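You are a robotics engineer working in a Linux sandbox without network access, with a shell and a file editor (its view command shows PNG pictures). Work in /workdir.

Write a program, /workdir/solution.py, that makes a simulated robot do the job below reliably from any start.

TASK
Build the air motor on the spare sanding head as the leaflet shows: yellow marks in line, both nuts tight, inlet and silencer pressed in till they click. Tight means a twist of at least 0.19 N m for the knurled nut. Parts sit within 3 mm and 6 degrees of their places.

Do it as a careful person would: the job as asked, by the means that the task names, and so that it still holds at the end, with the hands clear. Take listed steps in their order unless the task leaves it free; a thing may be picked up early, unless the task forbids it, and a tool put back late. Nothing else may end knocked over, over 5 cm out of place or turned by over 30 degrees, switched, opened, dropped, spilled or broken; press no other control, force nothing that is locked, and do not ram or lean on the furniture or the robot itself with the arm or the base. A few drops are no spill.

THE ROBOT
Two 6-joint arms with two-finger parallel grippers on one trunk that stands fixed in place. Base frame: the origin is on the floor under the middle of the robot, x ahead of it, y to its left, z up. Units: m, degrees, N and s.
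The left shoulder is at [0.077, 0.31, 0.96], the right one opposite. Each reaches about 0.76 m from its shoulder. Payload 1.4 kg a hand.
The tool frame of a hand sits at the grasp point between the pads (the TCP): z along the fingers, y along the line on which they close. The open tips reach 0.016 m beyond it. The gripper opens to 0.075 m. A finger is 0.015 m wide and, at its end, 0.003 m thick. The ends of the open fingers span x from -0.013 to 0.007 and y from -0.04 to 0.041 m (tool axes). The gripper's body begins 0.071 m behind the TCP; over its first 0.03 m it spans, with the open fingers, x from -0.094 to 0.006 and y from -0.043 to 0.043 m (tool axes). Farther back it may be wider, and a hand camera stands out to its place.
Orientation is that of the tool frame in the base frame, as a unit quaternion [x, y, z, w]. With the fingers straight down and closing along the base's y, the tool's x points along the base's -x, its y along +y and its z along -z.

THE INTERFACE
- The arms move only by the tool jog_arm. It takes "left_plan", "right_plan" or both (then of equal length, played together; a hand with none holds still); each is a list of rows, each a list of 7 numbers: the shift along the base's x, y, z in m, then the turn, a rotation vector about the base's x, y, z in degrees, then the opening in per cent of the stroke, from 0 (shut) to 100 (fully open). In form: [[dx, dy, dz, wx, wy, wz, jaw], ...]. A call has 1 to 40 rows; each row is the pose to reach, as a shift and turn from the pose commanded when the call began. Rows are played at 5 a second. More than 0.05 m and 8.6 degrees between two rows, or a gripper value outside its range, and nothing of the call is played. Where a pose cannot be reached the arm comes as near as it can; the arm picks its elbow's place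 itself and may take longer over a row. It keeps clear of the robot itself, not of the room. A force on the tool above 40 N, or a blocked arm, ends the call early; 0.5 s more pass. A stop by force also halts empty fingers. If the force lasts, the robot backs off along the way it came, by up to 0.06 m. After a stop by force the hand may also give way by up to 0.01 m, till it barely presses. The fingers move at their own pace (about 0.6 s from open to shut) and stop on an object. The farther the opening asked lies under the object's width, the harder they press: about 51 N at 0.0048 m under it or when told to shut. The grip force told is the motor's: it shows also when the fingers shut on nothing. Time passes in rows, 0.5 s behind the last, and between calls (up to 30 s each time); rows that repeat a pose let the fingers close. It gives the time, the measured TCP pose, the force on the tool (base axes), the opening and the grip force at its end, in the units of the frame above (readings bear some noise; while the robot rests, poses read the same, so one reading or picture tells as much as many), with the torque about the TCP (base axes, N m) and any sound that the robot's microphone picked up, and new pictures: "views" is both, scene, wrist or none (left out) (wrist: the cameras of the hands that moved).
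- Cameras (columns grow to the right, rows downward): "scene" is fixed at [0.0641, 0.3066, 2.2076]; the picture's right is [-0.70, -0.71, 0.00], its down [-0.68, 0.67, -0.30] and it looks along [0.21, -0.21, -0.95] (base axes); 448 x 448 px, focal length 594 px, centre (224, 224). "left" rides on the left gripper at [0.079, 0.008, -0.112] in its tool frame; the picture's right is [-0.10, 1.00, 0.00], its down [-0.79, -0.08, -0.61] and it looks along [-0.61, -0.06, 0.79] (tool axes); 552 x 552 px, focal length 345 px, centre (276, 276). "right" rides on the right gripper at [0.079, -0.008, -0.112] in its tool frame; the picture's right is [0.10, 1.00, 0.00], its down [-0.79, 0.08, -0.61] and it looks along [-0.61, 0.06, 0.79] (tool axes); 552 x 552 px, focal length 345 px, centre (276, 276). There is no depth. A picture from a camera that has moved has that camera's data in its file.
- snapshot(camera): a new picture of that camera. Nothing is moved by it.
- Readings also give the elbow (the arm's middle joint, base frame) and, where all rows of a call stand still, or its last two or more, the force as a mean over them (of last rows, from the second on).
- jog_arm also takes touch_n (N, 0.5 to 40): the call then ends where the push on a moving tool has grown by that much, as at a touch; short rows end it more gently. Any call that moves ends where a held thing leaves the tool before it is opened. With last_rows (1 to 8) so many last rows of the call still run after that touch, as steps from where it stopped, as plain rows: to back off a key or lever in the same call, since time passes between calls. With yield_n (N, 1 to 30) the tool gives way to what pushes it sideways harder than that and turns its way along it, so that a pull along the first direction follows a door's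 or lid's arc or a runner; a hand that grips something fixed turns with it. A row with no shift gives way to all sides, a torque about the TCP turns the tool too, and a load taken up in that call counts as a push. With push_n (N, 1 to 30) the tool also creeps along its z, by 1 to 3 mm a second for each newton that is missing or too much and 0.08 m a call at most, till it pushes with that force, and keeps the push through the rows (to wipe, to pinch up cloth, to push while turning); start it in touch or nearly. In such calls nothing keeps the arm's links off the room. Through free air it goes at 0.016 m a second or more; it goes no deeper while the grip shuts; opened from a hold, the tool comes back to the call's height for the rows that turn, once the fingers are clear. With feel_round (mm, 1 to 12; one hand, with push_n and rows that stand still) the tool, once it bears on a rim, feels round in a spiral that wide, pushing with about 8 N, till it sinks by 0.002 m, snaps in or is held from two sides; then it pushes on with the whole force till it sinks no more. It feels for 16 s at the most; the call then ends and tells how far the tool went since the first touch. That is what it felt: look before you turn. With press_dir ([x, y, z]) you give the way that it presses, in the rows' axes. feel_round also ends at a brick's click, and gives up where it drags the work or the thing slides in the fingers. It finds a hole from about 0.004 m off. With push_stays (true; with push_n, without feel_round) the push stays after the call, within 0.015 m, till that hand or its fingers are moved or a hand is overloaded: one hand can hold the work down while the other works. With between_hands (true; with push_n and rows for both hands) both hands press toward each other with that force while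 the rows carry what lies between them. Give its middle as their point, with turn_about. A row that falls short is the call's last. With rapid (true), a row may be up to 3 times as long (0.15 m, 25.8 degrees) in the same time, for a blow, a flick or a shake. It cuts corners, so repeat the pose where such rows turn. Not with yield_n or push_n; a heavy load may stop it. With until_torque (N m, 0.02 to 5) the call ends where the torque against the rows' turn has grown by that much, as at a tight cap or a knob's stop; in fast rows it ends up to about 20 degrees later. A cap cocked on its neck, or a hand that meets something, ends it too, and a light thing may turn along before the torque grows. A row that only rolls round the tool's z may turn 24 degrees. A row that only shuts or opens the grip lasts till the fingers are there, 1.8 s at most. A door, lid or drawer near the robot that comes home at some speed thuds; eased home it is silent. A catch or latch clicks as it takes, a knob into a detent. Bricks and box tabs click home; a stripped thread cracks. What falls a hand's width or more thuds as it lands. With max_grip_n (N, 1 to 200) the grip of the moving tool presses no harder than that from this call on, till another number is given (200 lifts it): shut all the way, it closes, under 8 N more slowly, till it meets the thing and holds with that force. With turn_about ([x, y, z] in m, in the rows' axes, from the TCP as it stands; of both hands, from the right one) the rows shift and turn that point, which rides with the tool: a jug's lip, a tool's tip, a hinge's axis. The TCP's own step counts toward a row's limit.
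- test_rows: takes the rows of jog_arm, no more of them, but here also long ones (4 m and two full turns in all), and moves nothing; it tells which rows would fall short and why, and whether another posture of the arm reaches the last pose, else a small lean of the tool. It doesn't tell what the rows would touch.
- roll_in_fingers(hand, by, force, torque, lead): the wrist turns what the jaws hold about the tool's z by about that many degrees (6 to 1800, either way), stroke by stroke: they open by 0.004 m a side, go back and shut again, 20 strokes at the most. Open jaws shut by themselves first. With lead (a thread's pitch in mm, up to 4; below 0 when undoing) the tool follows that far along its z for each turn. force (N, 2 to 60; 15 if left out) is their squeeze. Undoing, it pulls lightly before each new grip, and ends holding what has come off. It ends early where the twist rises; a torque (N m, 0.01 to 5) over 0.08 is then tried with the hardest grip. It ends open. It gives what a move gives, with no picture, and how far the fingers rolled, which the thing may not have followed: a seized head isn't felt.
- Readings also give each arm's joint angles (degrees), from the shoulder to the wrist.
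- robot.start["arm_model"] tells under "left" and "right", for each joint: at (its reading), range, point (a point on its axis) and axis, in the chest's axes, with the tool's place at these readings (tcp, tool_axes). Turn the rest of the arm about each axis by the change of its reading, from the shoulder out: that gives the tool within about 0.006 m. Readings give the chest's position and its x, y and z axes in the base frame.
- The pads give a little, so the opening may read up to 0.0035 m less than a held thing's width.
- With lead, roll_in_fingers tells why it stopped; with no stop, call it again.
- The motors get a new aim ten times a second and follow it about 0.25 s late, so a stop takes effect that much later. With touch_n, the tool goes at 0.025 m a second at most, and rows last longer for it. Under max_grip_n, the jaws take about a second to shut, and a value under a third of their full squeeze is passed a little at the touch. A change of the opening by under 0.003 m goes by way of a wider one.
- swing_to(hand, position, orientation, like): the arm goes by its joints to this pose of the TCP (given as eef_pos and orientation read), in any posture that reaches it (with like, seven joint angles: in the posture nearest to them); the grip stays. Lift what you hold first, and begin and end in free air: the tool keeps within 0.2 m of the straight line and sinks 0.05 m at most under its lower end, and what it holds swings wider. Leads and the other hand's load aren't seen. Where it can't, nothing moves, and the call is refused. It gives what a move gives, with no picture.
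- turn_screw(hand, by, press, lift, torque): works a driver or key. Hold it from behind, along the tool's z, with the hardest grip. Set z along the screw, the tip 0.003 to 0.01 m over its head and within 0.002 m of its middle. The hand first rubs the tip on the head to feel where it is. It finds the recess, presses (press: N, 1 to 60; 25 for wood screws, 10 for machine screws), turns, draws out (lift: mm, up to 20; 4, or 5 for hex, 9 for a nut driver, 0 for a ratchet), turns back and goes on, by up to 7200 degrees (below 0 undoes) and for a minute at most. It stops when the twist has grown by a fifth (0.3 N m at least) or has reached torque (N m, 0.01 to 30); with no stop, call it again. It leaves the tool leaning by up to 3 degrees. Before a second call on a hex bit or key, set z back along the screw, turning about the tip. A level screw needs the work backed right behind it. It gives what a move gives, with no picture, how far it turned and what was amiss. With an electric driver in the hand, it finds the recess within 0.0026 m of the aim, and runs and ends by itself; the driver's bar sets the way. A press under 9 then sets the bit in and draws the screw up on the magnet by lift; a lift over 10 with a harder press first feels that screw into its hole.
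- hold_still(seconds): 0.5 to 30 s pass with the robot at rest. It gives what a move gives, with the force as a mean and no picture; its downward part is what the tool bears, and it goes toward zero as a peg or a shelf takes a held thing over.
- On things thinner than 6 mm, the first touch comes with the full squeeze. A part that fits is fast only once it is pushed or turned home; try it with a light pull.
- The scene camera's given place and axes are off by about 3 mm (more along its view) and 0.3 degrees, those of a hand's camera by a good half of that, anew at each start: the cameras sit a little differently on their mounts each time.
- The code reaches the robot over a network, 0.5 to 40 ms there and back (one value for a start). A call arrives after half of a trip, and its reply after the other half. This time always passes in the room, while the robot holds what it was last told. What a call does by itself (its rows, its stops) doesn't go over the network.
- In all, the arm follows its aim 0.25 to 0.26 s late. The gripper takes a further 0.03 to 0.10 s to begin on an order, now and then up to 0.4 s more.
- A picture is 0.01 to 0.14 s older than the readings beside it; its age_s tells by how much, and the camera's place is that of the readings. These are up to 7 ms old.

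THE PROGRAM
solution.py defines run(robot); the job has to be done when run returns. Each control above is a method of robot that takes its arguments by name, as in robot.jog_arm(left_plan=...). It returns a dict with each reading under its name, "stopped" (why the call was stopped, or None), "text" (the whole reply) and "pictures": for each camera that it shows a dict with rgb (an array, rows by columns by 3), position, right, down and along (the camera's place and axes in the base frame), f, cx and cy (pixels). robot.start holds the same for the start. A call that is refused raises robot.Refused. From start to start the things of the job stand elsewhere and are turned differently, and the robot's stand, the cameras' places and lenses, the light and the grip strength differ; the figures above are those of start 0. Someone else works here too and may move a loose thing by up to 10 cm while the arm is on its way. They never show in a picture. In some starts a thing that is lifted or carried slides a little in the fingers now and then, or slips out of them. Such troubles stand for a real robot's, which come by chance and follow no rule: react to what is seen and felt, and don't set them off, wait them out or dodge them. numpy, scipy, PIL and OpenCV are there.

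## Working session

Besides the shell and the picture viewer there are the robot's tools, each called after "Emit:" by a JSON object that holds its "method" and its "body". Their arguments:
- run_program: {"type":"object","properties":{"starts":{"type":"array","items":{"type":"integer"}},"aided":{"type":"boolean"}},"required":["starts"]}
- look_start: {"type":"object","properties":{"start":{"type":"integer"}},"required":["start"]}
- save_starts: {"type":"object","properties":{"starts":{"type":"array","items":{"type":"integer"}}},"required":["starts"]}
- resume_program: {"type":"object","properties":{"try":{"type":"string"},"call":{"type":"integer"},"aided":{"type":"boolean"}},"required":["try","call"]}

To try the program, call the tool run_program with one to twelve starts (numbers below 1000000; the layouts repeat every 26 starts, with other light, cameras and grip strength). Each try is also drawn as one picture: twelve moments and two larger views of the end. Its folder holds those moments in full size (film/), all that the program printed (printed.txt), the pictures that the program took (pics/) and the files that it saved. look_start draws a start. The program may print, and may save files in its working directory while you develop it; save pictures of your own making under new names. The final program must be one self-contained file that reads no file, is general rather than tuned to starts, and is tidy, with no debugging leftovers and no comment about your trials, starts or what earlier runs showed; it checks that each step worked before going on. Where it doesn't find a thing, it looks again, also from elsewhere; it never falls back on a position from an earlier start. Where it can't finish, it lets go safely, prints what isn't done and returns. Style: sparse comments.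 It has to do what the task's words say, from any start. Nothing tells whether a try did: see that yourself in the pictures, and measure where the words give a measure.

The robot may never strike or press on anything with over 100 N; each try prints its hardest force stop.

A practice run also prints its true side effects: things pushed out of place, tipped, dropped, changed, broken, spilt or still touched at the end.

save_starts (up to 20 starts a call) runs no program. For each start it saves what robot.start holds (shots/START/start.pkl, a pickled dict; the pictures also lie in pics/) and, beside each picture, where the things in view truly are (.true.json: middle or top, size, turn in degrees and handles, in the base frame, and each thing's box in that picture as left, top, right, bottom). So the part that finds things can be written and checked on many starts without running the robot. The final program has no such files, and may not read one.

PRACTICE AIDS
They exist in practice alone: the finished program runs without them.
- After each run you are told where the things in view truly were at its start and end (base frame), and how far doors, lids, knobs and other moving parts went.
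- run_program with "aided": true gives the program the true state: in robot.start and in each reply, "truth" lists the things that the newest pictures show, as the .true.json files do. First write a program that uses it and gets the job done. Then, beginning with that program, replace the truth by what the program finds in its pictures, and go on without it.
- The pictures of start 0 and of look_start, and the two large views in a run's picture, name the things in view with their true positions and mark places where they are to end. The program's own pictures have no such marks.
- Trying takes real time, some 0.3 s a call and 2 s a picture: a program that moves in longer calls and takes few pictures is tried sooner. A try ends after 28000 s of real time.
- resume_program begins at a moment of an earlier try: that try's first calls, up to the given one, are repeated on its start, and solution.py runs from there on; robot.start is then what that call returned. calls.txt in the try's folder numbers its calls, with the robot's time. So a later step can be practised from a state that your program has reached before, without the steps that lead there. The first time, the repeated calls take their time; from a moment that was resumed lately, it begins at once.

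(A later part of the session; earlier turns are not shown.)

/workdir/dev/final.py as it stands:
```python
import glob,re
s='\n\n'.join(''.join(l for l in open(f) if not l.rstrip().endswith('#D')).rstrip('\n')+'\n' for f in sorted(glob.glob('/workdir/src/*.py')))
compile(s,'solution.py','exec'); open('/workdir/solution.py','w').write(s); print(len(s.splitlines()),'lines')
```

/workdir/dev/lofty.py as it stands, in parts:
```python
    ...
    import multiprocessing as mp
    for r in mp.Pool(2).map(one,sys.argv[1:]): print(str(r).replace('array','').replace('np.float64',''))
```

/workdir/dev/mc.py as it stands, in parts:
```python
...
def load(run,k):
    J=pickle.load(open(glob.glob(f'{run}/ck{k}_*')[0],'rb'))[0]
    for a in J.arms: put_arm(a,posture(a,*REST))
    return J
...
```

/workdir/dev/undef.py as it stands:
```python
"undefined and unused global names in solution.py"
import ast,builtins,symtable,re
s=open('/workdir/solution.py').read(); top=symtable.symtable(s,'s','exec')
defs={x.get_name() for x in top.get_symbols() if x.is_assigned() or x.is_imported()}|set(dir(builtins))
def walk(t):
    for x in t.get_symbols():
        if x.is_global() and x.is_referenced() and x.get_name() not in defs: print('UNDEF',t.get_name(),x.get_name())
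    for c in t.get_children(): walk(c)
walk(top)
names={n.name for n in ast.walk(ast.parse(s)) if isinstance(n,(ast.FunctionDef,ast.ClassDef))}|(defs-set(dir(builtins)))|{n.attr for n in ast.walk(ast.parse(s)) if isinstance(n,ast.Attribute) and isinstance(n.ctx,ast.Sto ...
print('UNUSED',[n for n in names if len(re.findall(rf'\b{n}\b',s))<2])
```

```bash
cd /workdir; cat src/m_job.py src/n_run.py
```

```text
# ---------------------------------------------------------------- the leaflet's steps

THREAD_PITCH, NUT_TWIST = 1.25 * MM, 0.26
PATIENCE = 7
# Rounds of putting a part in: the radii of the rubs and the doubt about the part's pose that is put up with (mm).
ROUNDS = (((3.5, 4.5, 6, 5), 1.9), ((3.5, 4.5, 6, 7.5), 2.3), ((3.5, 4.5, 6, 5, 7.5), 9))


class Option:
    """A loose part as a candidate for a place; scores(fallen) ranks the holds that reach that place."""

    def __init__(self, bench, part, scores):
        self.part, self.scores = part, scores
        self.riders = [t for t in bench.things if t.kind in GRIPS and not t.built and t.middle[2] > part.middle[2] + 3 * MM
                       and part.shape.distance(apply(inv(part.pose), t.cloud - 5 * MM * UP)).min() < -1.5 * MM]
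        self.spaces = {arm: bench.space(arm, [part] + self.riders) for arm in bench.arms}
        self.grasp = self.grasp_at(part.pose)
        on_motor = part.middle[2] > bench.head[2, 3] + SEAT * MM
        self.urgency = self.grasp.score * (0.5 if self.riders else 1) + 2 * on_motor - 0.1 * part.pose[0, 3]

    def grasp_at(self, T):
        return direct_grasp(self.part.kind, T, [(score, self.spaces[space.arm], hold) for score, space, hold in self.scores(toppled(T))])


class Job(Bench):
    def survey(self):
        for arm in sorted(self.arms, key=lambda a: -abs(a.tool[1, 3])):
            arm.swing(posture(arm, *REST))
        left, right = self.arms
        views, self.head = calibrate_on_head(left, *rough_head(left), spread(60, 0, 0, 6))
        views += calibrate_on_head(right, look_round(right), self.head, spread(0, 0, 0, 0))[0]
        self.things = [Thing("head", self.head, HEAD)]
        self.take_stock(views)

    def take_stock(self, views=()):
        """Finds all that is not yet on the motor; while something is missing, it looks from elsewhere and on the head too."""
        def search_chart(chart, any_stance):
            return [kind for kind, (count, *_) in STOCK.items()
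                    if not chart.find(kind, count - sum(t.kind == kind for t in chart.things), any_stance)]

        fixed = [t for t in self.things if t.built or t.kind == "head"]
        for variant in range(len(LOOKOUT_CHANGES)):
            for arm in self.arms * (variant > 0 or not views):
                views = [*views, *look_round(arm, variant)] + (look_at_head(arm, self.head) if variant == 1 else [])
                glide(arm, posture(arm, *REST))
            chart = Chart(views)
            for thing in fixed:
                chart.add(thing)
            missing = search_chart(chart, False)
            if missing and variant:
                found, chart = chart.things, Chart(views)
                for thing in found:
                    chart.add(thing, *[0.2] * (thing in fixed))
                missing = search_chart(chart, True)
            self.things, self.walls = chart.things, np.array([[0, -1, chart.grid[chart.table][:, 1].max() - 0.015]])
            keep_survey(self, views, missing)  #D
            if not missing:
                return

    def read_rotor(self, arms=None):
        """Measures how the rotor is turned and which slots hold a vane. Returns False if a vane lies on top instead."""
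        rotor, vanes = self.built("rotor")[0], self.built("vane")
        views = self.views_of_head(rotor, arms)
        for view in views:
            view.screens = [s for s in view.screens if s[0] is not SHAPES["vane"]]
        refit_mate(views, rotor)
        seats = [slot @ shift(14.8 * MM) for slot in slots_of(rotor)]
        inside, between = brown_shares(views, rotor, [any(flat_distance(seat, v.pose) < 9.2 * MM for v in vanes) for seat in seats])
        log('  rotor', round(yaw_of(rotor.pose) / DEG), inside.round(2), between.round(2), keep=(views, rotor, rotor.pose))  #D
        if between.max() < 0.45:
            self.things = [t for t in self.things if t not in vanes]
            self.things += [Thing("vane", seat, built=True) for seat, brown in zip(seats, inside) if brown > 0.45]
        return between.max() < 0.45

    def recover(self, afresh=False):
        """Draws the hands back after a mishap and, if they are empty, looks where everything is now. Afresh empties them."""
        for arm in sorted(self.arms, key=lambda a: -a.tool[2, 3]):
            self.withdraw(arm)
        for arm in self.arms:
            if afresh:
                self.empty(arm)
        if self.built("cylinder") and len(self.built("plate")) < 2:
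            eye = min(self.arms, key=lambda a: a.held is not None)
            self.watch(eye.other, self.at(0, 0, 110)[:3, 3], [eye.other.q], self.built("rotor")[0], 1.0)
            self.read_rotor([eye])
            self.park(eye)
        if not any(arm.held for arm in self.arms):
            self.take_stock()

    def withdraw(self, arm):
        if arm.held and arm.width < grip_width(arm.held.kind, inv(arm.in_hand)) - 5 * MM:
            arm.held = None
        arm.force = GRIPS[arm.held.kind].weight * UP if arm.held else np.zeros(3)
        if not arm.held and arm.width > arm.opening + 2 * MM:
            arm.grip(arm.width + 2 * RELEASE)
        low = self.at(0, 0, STUD_TOP + 45)[2, 3] - apply(arm.tool, FINGERTIP)[2]
        if low > 0:
            arm.go(shift(z=low if flat_distance(arm.tool, self.head) < 0.07 else min(low, 0.06)) @ arm.tool, 0.01)
        self.park(arm)

    def empty(self, arm):
        if arm.held:
            with contextlib.suppress(Lost):
                self.unload(arm)
            self.withdraw(arm)

    def attempt(self, step):
        for mishaps in range(PATIENCE + 1):
            try:
                if mishaps:
                    self.recover(mishaps % 2 == 0)
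                return step()
            except Failure as trouble:
                log('TROUBLE', trouble, level=0); dump_state()  #D
                if mishaps == PATIENCE:
                    raise
                print(f"{trouble}; trying again")

    def at(self, x, y, z):
        return self.head @ shift(x * MM, y * MM, z * MM)

    def built(self, kind):
        return [t for t in self.things if t.kind == kind and t.built]

    def free_places(self, part):
        """Places on the table where the part can be put down, the handiest first; one that lay may lie again."""
        tree = cKDTree(np.vstack([t.cloud[:, :2] for t in self.things if t is not part]))
        poses, reach = [rot_z(yaw * DEG) for yaw in range(0, GRIPS[part.kind].symmetry or 1, 45)], part.shape.reach
        if awry(part):
            poses = [rot_z(yaw * DEG) @ resting(part.shape, turned) for turned in righting(part)[1] for yaw in range(0, 360, 30)]
            reach *= 1.3
        elif part.pose[2, 2] < 0.85:
            poses += [rot_z(yaw * DEG) @ lying(part.shape) for yaw in range(0, 360, 45)]
            reach = np.hypot(reach, part.shape.height / 2)
        front = max(self.head[0, 3] - 0.215 + reach, 0.25)
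        grid = np.array(list(itertools.product(np.arange(front, 0.58, 0.02), np.arange(-0.42, 0.43, 0.02))))
        room = tree.query(grid)[0] - reach
        merit = np.minimum(room, 0.06) - 0.06 * norm(grid - part.pose[:2, 3]) - 0.1 * np.abs(grid[:, 0] - 0.42)
        spots = []
        for k in np.argsort(-merit):
            if room[k] > 0.012 and all(norm(grid[k] - spot) > 0.09 for spot in spots):
                spots.append(grid[k])
        return [Place(part.kind, shift(*spot, TABLE_Z) @ T, 15) for spot in spots[:8] for T in poses]

    def plan_detour(self, option, floor):
        """A grasp and a place on the table from which the part can be taken better."""
        part, best = option.part, (Grasp(floor, None, None, 0), None)
        choice = (righting(part)[0] if awry(part) else holds(part.kind, toppled(part.pose))) + holds_by_the_ends(part)
        picks = [(best_pick(space, part.kind, part.pose, hold), liking, space, hold)
                 for space in option.spaces.values() for hold, liking in choice]
        picks = sorted((p for p in picks if p[0].score > 0), key=lambda p: -p[0].score * p[1])[:36]
        for place in self.free_places(part):
            there = Grasp(0.0, None, None, 0)
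            for grasp, liking, space, hold in picks:
                if liking * both(grasp.score, 1.8) > max(there.score, best[0].score / 1.2):
                    score = liking * both(grasp.score, place.best(space, hold)[0])
                    there = max(there, grasp._replace(score=score), key=lambda g: g.score)
            if both(there.score, 2) > best[0].score:
                score = both(there.score, 2 if awry(part) else option.grasp_at(place.pose).score)
                if score > best[0].score:
                    best = there._replace(score=score), place
            if picks and best[0].score > min(1.4, picks[0][0].score):
                break
        return best

    def put_down(self, arm, place):
        part, hold, drops = arm.held, inv(arm.in_hand), awry(arm.held)
        seat = place.best(self.space(arm), hold, 5)[1]
        if seat is None:
            raise Failure(f"the {part.kind} cannot be put down as it is held")
        self.travel(arm, arm.reach(shift(z=0.04) @ seat @ hold))
        arm.go(shift(z=-6 * MM) @ seat @ hold, 0.006)
        self.let_go(arm, arm.in_hand, 0.05)
        if drops:
            return self.recover()
        part.pose = nudged(seat, gap(part.pose, seat) * [1, 1, 0, 0, 0, 1])
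        self.relocate(arm, part, 14 * MM)
        self.park(arm)

    def unload(self, arm):
        """Puts what the hand holds on a free spot of the table; a part that has swung is righted by the table."""
        space, places = self.space(arm), self.free_places(arm.held)
        for swing in (0, -15, 15, -30, 30, -45, 45):
            in_hand = turned_about(arm.in_hand, FINGERTIP, (0, swing * DEG, 0))
            score, place = max(((min(place.best(space, inv(in_hand))[0], 1.4), place) for place in places), key=lambda p: p[0])
            if score > 0:
                arm.in_hand = in_hand
                break
        self.put_down(arm, place)

    def set_aside(self, part):
        anywhere = Place(part.kind, self.at(0, 0, STUD_TOP + 20))
        scores = functools.lru_cache(None)(lambda fallen: place_scores([self.space(arm) for arm in self.arms], anywhere, fallen))
        grasp, stop = self.plan_detour(Option(self, part, scores), 0.0)
        if not stop:
            raise Failure(f"the {part.kind} cannot be moved out of the way")
        log('ASIDE', part.kind, part.pose[:3, 3].round(3), stop.pose[:2, 3].round(2), grasp.arm.hand, round(grasp.score, 2), level=0)  #D
        self.pick(part, grasp)
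        self.put_down(grasp.arm, stop)

    def rake(self, arm, part):
        """Hooks shut fingers over a rim of a part that is out of grasp, and slides it a step towards a better place.

        Returns False if that cannot be done.
        """
        space, tree = self.space(arm, [part]), cKDTree(np.vstack([t.guard[:, :2] for t in self.things if t is not part]))

        def room(points):
            return tree.query(points[:, :2])[0].min()

        level, goal = max(part.shape.height - 8 * MM, 4 * MM) * UP, rake_goal(space, part, room)
        for start, end in pulls(arm, part, goal, room)[:300] if goal is not None else ():
            hold = rake_hold(space, np.linspace(start, end, 2 + int(norm(end - start) / 0.012)) + level)
            if hold is not None:
                break
        else:
            return False
        log('RAKE', part.kind, part.pose[:2, 3].round(3), round(yaw_of(part.pose) / DEG), start[:2].round(3), end[:2].round(3), (arm.inverse(shift(*(start + level)) @ hold) / DEG).round(), 'expect', pulls.ends[(*end,)][:2, 3].round(3), round(yaw_of(pulls.ends[(*end,)]) / DEG), level=0); self.expect = pulls.ends[(*end,)]  #D
        on_part = apply(inv(part.pose), [start + level, end + level])
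        self.travel(arm, arm.reach(shift(*(start + level + 0.04 * UP)) @ hold), MM)
        self.relocate(arm, part, 14 * MM)
        start, end = apply(upright(part.pose), on_part)
        arm.land(shift(*(start + 6 * MM * UP)) @ hold, 0.025)
        arm.force, arm.force_point = -4 * UP, FINGERTIP
        arm.follow([arm.reach(shift(*start) @ hold)] * 2 + arm.line_path(shift(*start) @ hold, shift(*end) @ hold, 4 * MM))
        arm.force = np.zeros(3)
        arm.go(shift(z=part.cloud[:, 2].max() + 0.03 - apply(arm.tool, FINGERTIP)[2]) @ arm.tool)
        self.recover()
        return True

    def fetch(self, place):
        """Takes up a part so that it can go to the place; if need be, it is first freed, drawn nearer or put down another way."""
        kind = place.kind
        for arm in self.arms:
            if arm.held and arm.held.kind == kind and place.best(self.space(arm), inv(arm.in_hand), 5)[0] > 0:
                return arm
            if arm.held:
                self.unload(arm)
        scores = functools.lru_cache(None)(lambda fallen: place_scores([self.space(arm) for arm in self.arms], place, fallen))
        if not scores(0):
            raise Failure(f"no hand reaches the place of the {kind}")
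        detours = 0
        for _ in range(14):
            options = [Option(self, part, scores) for part in self.things if part.kind == kind and not part.built]
            if not options:
                raise Lost(f"no {kind} is to be seen")
            option = max(options, key=lambda o: o.urgency)
            part, grasp = option.part, option.grasp
            near = min(self.arms, key=lambda arm: distance_from(arm, part.middle))
            if option.riders or awry(part):
                self.set_aside((option.riders + [part])[0])
                continue
            far = distance_from(near, part.middle) > FAR and not graspable(option.spaces[near], kind, part.pose, 0.45)
            if far and kind not in TIPPY and self.rake(near, part):
                continue
            if detours < 2 and grasp.score < min(WORKABLE if kind in (*TIPPY, "washer") or detours else GOOD, 0.8 * scores(0)[0][0]):
                first, stop = self.plan_detour(option, 1.25 * grasp.score)
                if stop:
                    log('DETOUR', kind, part.pose[:3, 3].round(3), stop.pose[:2, 3].round(2), toppled(stop.pose), first.arm.hand, round(first.score, 2), level=0)  #D
                    self.pick(part, first)
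                    self.put_down(first.arm, stop)
                    detours += 1
                    continue
            if not grasp.arm:
                break
            log('FETCH', part.kind, part.pose[:3, 3].round(3), grasp.arm.hand, round(grasp.score, 2), 'pitch', round(np.arcsin(-grasp.tool[2, 0]) / DEG), level=0)  #D
            self.pick(part, grasp)
            return grasp.arm
        raise Failure(f"no grasp takes the {kind} to its place")

    def insert(self, place):
        """Fetches a part and leads it into its place, without letting go; if that fails, the other hand watches from elsewhere."""
        arm = self.fetch(place)
        part, hold, space = arm.held, inv(arm.in_hand), self.space(arm)
        _, seat, drop = place.best(space, hold, 5)
        if seat is None:
            raise Failure(f"the {part.kind} cannot be put in as it is held")
        entry = shift(z=place.entry) @ seat
        on_mate = inv(place.mate.pose) @ entry if place.mate else entry
        postures = [arm.reach(shift(z=z) @ seat @ hold) for z in (place.entry + 3 * MM, drop, place.entry + 0.04)]
        clear = shift(z=max(place.entry + 0.02, self.at(0, 0, STUD_TOP + 14)[2, 3] - seat[2, 3])) @ seat @ hold
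        depth = 4.2 * MM if part.kind == "washer" else np.interp(place.entry - drop, (3 * MM, 7 * MM), (0.8 * MM, 3.8 * MM))
        for again, (radii, doubt) in enumerate(ROUNDS):
            self.watch(arm, entry[:3, 3], postures, part, elsewhere=again > 0)
            self.travel(arm, arm.reach(clear))
            arm.land(shift(z=9 * MM) @ entry @ inv(arm.in_hand))
            engaged = self.engage(arm, on_mate, depth, place.mate, radii, doubt * MM)
            if engaged:
                break
            arm.go(shift(z=clear[2, 3] - arm.tool[2, 3]) @ arm.tool)
        else:
            raise Failure(f"the {part.kind} did not go in")
        carried, seat = engaged[0], shift(z=-place.entry) @ engaged[1]
        if part.kind == "rotor":
            seat[:3, 3] = place.pose[:3, 3]
        self.slide(arm, carried, shift(z=drop) @ seat)
        return arm, carried, seat

    def leave(self, arm, carried):
        part = arm.held
        top = max(self.at(0, 0, STUD_TOP)[2, 3], (arm.tool @ carried)[2, 3] + part.shape.height)
        self.let_go(arm, carried, top + 0.015 - apply(arm.tool, FINGERTIP)[2])
        part.built = True
        return part

    def stack(self, kind, y, z, entry, drops, mate=None):
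        place = Place(kind, self.at(0, y, z), entry, drops, mate and self.built(mate)[0])
        arm, carried, seat = self.insert(place)
        return self.leave(arm, carried), place.pose @ rot_z(yaw_of(inv(self.head) @ seat)), place.entry

    def vane_place(self, rotor):
        """The handiest free slot, across from the vane block, and the moves that then bring the next one there."""
        side = -1 if any(t.kind == "block" and t.pose[1, 3] < self.head[1, 3] for t in self.things) else 1
        arm = max(self.arms, key=lambda a: (bool(a.held and a.held.kind == "vane"), SIDE[a.hand] == side))
        choice = [inv(arm.in_hand)] if arm.held and arm.held.kind == "vane" else [hold for hold, _ in holds("vane")]
        slots = [s for s in slots_of(rotor) if all(flat_distance(s @ shift(15 * MM), v.pose) > 9 * MM for v in self.built("vane"))]
        slots.sort(key=lambda s: abs(wrap(yaw_of(s) + side * 114 * DEG)))
        space, options = self.space(arm), []
        for slot, end in itertools.product(slots, (177, 166, 150, None)):
            angle = wrap(-side * end * DEG - yaw_of(slot)) if end and len(slots) > 1 else 0.0
            turns = [slot @ rot_z(a) @ inv(slot) for a in np.linspace(0, angle, 2 + int(abs(angle) / (4 * DEG)))]
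            play = 3.1 + 2.1 * np.cos(yaw_of(inv(self.head) @ slot))
            place = Place("vane", slot @ shift((14.3 + min(play / 2, 1.3)) * MM), 30, (23, 25), rotor, turns[::-8])
            options.append((min(max(place.best(space, hold)[0] for hold in choice), 0.4), place, turns))
        return max(options, key=lambda option: option[0])[1:]

    def vane(self, count):
        """Puts a vane into a free slot, so that there are so many, and with it turns the rotor on to the next slot."""
        if len(self.built("vane")) >= count:
            return
        rotor = self.built("rotor")[0]
        self.built("shaft")[0].pose = shift(*rotor.pose[:2, 3], self.at(0, 0, 58)[2, 3])
        place, turns = self.vane_place(rotor)
        arm, carried, seat = self.insert(place)
        log('  turn rotor', round(yaw_of(place.pose) / DEG), round(yaw_of(turns[-1]) / DEG))  #D
        arm.follow([arm.reach(shift(z=16 * MM) @ move @ seat @ inv(carried)) for move in turns])
        for thing in [rotor] + self.built("vane"):
            thing.pose = turns[-1] @ thing.pose
        seat, carried = turns[-1] @ seat, self.locate_held(arm, False)
        if arm.held.pose[2, 3] - seat[2, 3] > place.entry - 2.5 * MM:
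            raise Failure("the vane came out of its slot")
        vane = self.leave(arm, carried)
        for _ in range(3):
            fit = self.inspect(vane, seat, place.entry)
            height = (vane.pose[2, 3] - seat[2, 3]) * (fit.count > 30 and fit.support > 0.6)
            if not 2.5 * MM < height < 26 * MM:
                break
            self.press(vane, height)
        vane.pose = seat
        if height > 2.5 * MM or not self.read_rotor():
            self.things.remove(vane)
        if len(self.built("vane")) < count:
            raise Lost("the vane is not in its slot")

    def tighten(self, y):
        """Runs a nut down stroke by stroke; near its seat the strokes go in short pieces, till the twist is there."""
        seat, opening = self.at(0, y, 138), 34 * MM
        nut = min(self.built("nut"), key=lambda t: flat_distance(t.pose, seat))
        arm, hold, last, first = best_sweep([self.space(a, [nut]) for a in self.arms], seat[:3, 3], opening)
        if first - last < 20 * DEG:
            raise Failure("no hand has room to turn the nut")
        height = nut.pose[2, 3] - seat[2, 3]

        def tool(angle, rise=0.0):
            return shift(*seat[:3, 3]) @ shift(z=max(height, 0) + rise) @ rot_z(angle) @ hold

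        def arc(a, b):
            return np.linspace(a, b, 2 + int(abs(a - b) / (7.5 * DEG)))[1:]

        self.watch(arm, seat[:3, 3], [arm.reach(tool(a, z)) for a in np.r_[0, np.linspace(first, last, 9)] for z in (0, 0.035)], nut)
        self.travel(arm, arm.reach(tool(0, 0.035)), opening)
        arm.land(tool(0), 0.025)
        angle, idle, squeeze, near = 0.0, [0.06], 34, False
        for stroke in range(70):
            near = near or height < 0.8 * MM
            begin, end = np.clip((first, last), -35 * DEG, 35 * DEG) if near else (first, last)
            arm.follow([arm.reach(tool(a)) for a in arc(angle, begin)], ease=True)
            if stroke % 4 == 3:
                self.inspect(nut, seat, 0.012)
                height = nut.pose[2, 3] - seat[2, 3]
                near = near and height < 1.5 * MM
            arm.grip(0, squeeze if near else 20)
            arm.force, arm.force_point = -3 * UP * (height > 6.5 * MM), FINGERTIP
            angles, twists = arc(begin, end), []
            for piece in np.array_split(angles, max(len(angles) // 2, 1) if near else 1):
                arm.follow([arm.reach(tool(a)) for a in piece])
                angle = piece[-1]
                twists.append(arm.twist(seat[:3, 3]) - np.median(idle))
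                if twists[-1] > NUT_TWIST or arm.width < 0.02 or np.sum(np.greater(twists, NUT_TWIST / 2)) > 2:
                    break
            log('  stroke', stroke, round(height / MM, 1), round((begin - angle) / DEG), np.round(twists, 2), round(np.median(idle), 2), squeeze * near, arm.width)  #D
            tight, resisted = near and twists[-1] > NUT_TWIST, max(twists) > NUT_TWIST / 2 or arm.width < 0.02
            arm.force = np.zeros(3)
            arm.relax()
            arm.grip(opening)
            if tight:
                arm.go(tool(angle, 0.035))
                self.inspect(nut, seat, 0.012)
                if nut.pose[2, 3] - seat[2, 3] > 1.5 * MM:
                    raise Failure("the nut binds above its seat")
                return
            if resisted:
                near, squeeze = True, min(squeeze + 8 * near, 60)
            else:
                height -= (begin - angle) / (2 * np.pi) * THREAD_PITCH
                idle += [twists[-1] + np.median(idle)] * (not near)
        raise Failure("the nut does not get tight")

    def fitting(self, kind, x):
        def clicked():
            return any("snap" in sound or "click" in sound for sound in arm.heard)

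        cover = self.built("cover")[0]
        for arm in self.arms:
            arm.heard.clear()
        arm, carried, seat = self.insert(Place(kind, upright(cover.pose) @ shift(x * MM, 0, 16 * MM), 11, (0,), cover))
        for push in (6, 12, 20, 26):
            if not clicked():
                carried = self.locate_held(arm, True)
                log('  push', push, (gap(arm.held.pose, seat) / U).round(1))  #D
                if arm.held.pose[2, 3] - seat[2, 3] > 8 * MM:
                    raise Failure(f"the {kind} is not in its port")
                arm.force, arm.force_point = -push * UP, carried[:3, 3]
                arm.go(seat @ rot_z(yaw_of(inv(seat) @ arm.held.pose)) @ inv(carried))
        part = self.leave(arm, carried)
        return None if clicked() else (part, seat @ shift(z=MM), 0.012)

    def carry_out(self, step):
        """Does a step. If it gives back a part and its seat, that is checked, and the step is done again if the part is gone."""
        for _ in range(3):
            placed = self.attempt(step)
            if not placed or self.attempt(functools.partial(self.settle, *placed)):
                return
            log('TROUBLE', placed[0].kind, 'gone', level=-1)  #D
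            self.things.remove(placed[0])
            self.recover()
        raise Failure("the part does not stay in its place")

    def steps(self):
        do = functools.partial
        return {
            "lower bearing": do(self.stack, "bearing", 0, 62, 8, (5,)),
            "shaft": do(self.stack, "shaft", 0, 58, 12, (1,)),
            "lower end plate": do(self.stack, "plate", 0, 70, 81, (1, 10, 20)),
            "rotor": do(self.stack, "rotor", 0, 80, 48, (1, 8), "shaft"),
            "cylinder": do(self.stack, "cylinder", 0, 80, 71, (1, 8)),
            **{f"vane {count}": do(self.vane, count) for count in range(1, 6)},
            "upper end plate": do(self.stack, "plate", 0, 110, 41, (1,)),
            "upper bearing": do(self.stack, "bearing", 0, 120, 8, (1,), "shaft"),
            "cover": do(self.stack, "cover", 0, 120, 31, (1,)),
            "left washer": do(self.stack, "washer", STUD_Y, 136, 15, (9, 10.5)),
            "right washer": do(self.stack, "washer", -STUD_Y, 136, 15, (9, 10.5)),
            "left nut": do(self.stack, "nut", STUD_Y, 145.5, 5.5, (0,)),
            "tightening the left nut": do(self.tighten, STUD_Y),
            "right nut": do(self.stack, "nut", -STUD_Y, 145.5, 5.5, (0,)),
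            "tightening the right nut": do(self.tighten, -STUD_Y),
            "inlet": do(self.fitting, "inlet", -16),
            "silencer": do(self.fitting, "silencer", 16),
        }

    def stand_back(self):
        """Empties the hands and takes them clear of the work."""
        for arm in sorted(self.arms, key=lambda a: -a.tool[2, 3]):
            try:
                self.withdraw(arm)
                self.empty(arm)
            except Failure as trouble:
                print(f"the {arm.hand} hand may not be clear: {trouble}")
def run(robot):
    job = Job(robot)
    left_to_do = job.steps()
    try:
        job.survey()
        for name, step in list(left_to_do.items()):
            job.carry_out(step)
            del left_to_do[name]
    except Exception as trouble:
        print(f"Stopped: {trouble}. Not done: {', '.join(left_to_do)}.")
    else:
        print("The motor is built.")
    if len(job.things) > 1:
        job.stand_back()
```

```bash
cd /workdir/dev; cat ok.py; python3 - <<'E'
import pickle,glob
import numpy as np
for r in sorted(glob.glob('/workdir/runs/048_*')):
    f=open(r+'/truth.pkl','rb'); L=[]
    try:
        while 1: L.append(pickle.load(f))
    except EOFError: pass
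    if len(L)==1: L=L[0]
    print(r,len(L)); 
    print(L[-1][0], str(L[-1][1])[:300])
E
```

```text
"ok.py RUN: what the truth last showed on the motor"
from lib import *
for d in sorted(glob.glob(f'/workdir/runs/{sys.argv[1]}_*')):
    run=d.split('/')[-1]; R=truths_of(run); L=open(d+'/log.txt').read().splitlines()
    st={int(l.split()[3]):int(l.split()[1]) for l in L if ' STEP ' in l}
    H=pickle.load(open(glob.glob(d+'/ck1_*')[0],'rb'))[0].head[:3,3]
    def near(kind,a,b): return [[np.array(t[1])-H*[1,1,0] for t in R[n] if t[0]==kind and norm((np.array(t[1])-H)[:2])<.045 and t[1][2]<.88] for n in R if st.get(a,1e9)-3<=n<st.get(b,1e9)+3]
    print(run,'vanes',max([sum(abs(v[2]-.835)<.0015 for v in x) for x in near('vane',10,11)]+[0]),'bearing',[sorted({v[2] for x in near('bearing',a,a+1) for v in x})[:1] for a in (1,12)],
          'washers',sorted({(round(v[1],2),v[2]) for x in near('washer',15,22) for v in x}),'twist',[[l for l in L if ' stroke ' in l and st.get(k,1e9)<int(l.split()[1])<=st.get(k+1,1e9)][-1:][0].split('[')[1].split(']')[0].split()[-1] for k in (16,18) if k+1 in st])
/workdir/runs/048_start138 766
766 [('bearing', [0.39, -0.002, 0.806], [0.802, 0.81], -16.0, 0), ('shaft', [0.39, -0.002, 0.833], [0.798, 0.868], -142.0, 0), ('plate', [0.39, -0.002, 0.855], [0.85, 0.86], 90.0, 0), ('plate', [0.39, -0.002, 0.815], [0.81, 0.82], -90.0, 0), ('rotor', [0.389, -0.002, 0.835], [0.82, 0.85], -103.0, 0), ('
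/workdir/runs/048_start168 862
862 [('shaft', [0.39, -0.102, 0.833], [0.798, 0.868], -176.0, 0), ('plate', [0.39, -0.102, 0.855], [0.85, 0.86], -90.0, 0), ('plate', [0.39, -0.102, 0.815], [0.81, 0.82], -90.0, 0), ('rotor', [0.389, -0.102, 0.835], [0.82, 0.85], -31.0, 0), ('cylinder', [0.39, -0.102, 0.835], [0.82, 0.85], -90.0, 0), ('
/workdir/runs/048_start180 942
942 [('bearing', [0.49, 0.098, 0.806], [0.802, 0.81], -107.0, 0), ('bearing', [0.49, 0.097, 0.864], [0.86, 0.868], 47.0, 0), ('shaft', [0.49, 0.098, 0.833], [0.798, 0.868], -130.0, 0), ('plate', [0.49, 0.098, 0.855], [0.85, 0.86], 90.0, 0), ('plate', [0.49, 0.098, 0.815], [0.81, 0.82], 90.0, 0), ('rotor
/workdir/runs/048_start181 903
903 [('bearing', [0.49, -0.051, 0.806], [0.802, 0.81], -127.0, 0), ('bearing', [0.489, -0.052, 0.864], [0.86, 0.868], 92.0, 0), ('shaft', [0.49, -0.051, 0.833], [0.798, 0.868], -118.0, 0), ('plate', [0.49, -0.051, 0.855], [0.85, 0.86], -90.0, 0), ('plate', [0.49, -0.051, 0.815], [0.81, 0.82], 90.0, 0), 
```

```bash
cd /workdir/dev; sed -i 's/for v in x})\[:1\] for a in (1,12)/for v in x}) for a in (12,)/' ok.py; python3 ok.py 048 | sed 's/np.float64//g'; python3 final.py; python3 undef.py; cp ../solution.py final_049.py.txt; grep -n "#" ../solution.py | head -60; grep -n "open(\|pickle\|log(" ../solution.py
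```

```text
048_start138 vanes 5 bearing [[(0.806), (0.864)]] washers [((-0.04), (0.877)), ((0.04), (0.877))] twist ['0.3', '0.26']
048_start168 vanes 5 bearing [[(0.864)]] washers [((-0.04), (0.877)), ((0.03), (0.877))] twist ['0.3', '0.36']
048_start180 vanes 5 bearing [[(0.806), (0.864)]] washers [((-0.04), (0.877)), ((0.04), (0.877))] twist ['0.32', '0.31']
048_start181 vanes 5 bearing [[(0.806), (0.864)]] washers [((-0.04), (0.877)), ((0.03), (0.877))] twist ['0.34', '0.37']
2676 lines
UNUSED ['run']
30:# ---------------------------------------------------------------- geometry
118:# ---------------------------------------------------------------- kinematics
185:# ---------------------------------------------------------------- shapes
346:# ---------------------------------------------------------------- the things on the table
422:# ---------------------------------------------------------------- the hand
426:# Sections of a finger: z, front x, back x, thickness at the front and at the back.
451:# ---------------------------------------------------------------- pictures
643:# ---------------------------------------------------------------- arms
645:# How far a command can lead a joint before friction yields: unloaded, and more for each N m.
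652:# With the elbow straighter than this, the arm is slow to come to rest.
656:# An arm's errors: joint offsets, flex per N m, shift and tilt of its base, shift and turn of its camera.
940:# ---------------------------------------------------------------- the head as a landmark
1026:# ---------------------------------------------------------------- keeping clear of things
1028:# Balls round the hand's motor and camera, and coarser ones round its fingers: x, y, z and radius in the tool frame.
1032:# The beam that carries the arms, with the margin that the robot keeps from it: front, half width, bottom and top.
1207:# ---------------------------------------------------------------- finding the things on the table
1210:# Hue (degrees), saturation and lightness over the table's: the range of each.
1218:# How many there are of each, its material, the height (mm) at which it is looked for, and how telling its colour is.
1231:# Where a part bears its yellow mark or its lettering.
1233:# Round, bright spots that are no washers.
1420:# ---------------------------------------------------------------- looking round
1422:# Tool poses of the left hand high over the table: x, y, z, yaw and pitch. The right hand mirrors them.
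1523:# ---------------------------------------------------------------- placing known things in pictures
1655:# ---------------------------------------------------------------- choosing grasps
1657:# width and height of the fingertips (mm), squeeze (N), weight (N), angle after which the part looks the same (degrees)
1857:# ---------------------------------------------------------------- drawing far parts nearer
1914:# ---------------------------------------------------------------- handling parts
2204:# ---------------------------------------------------------------- the leaflet's steps
2208:# Rounds of putting a part in: the radii of the rubs and the doubt about the part's pose that is put up with (mm).
465:    return np.clip((2 * np.log(tones[..., 0] / tones[..., 1]) - 0.02) / 0.12, 0, 1)
1252:    samples = [2 * np.log(view.tones[view.clear][::7]) for view in views]
1299:            total[seen] += weight * measure(2 * np.log(view.tones[rows[seen], columns[seen]]) - view.balance)
1637:        warmth = (2 * np.log(tones[..., 0] / tones[..., 1]) * seen).sum(1) / np.maximum(seen.sum(1), 1)
```

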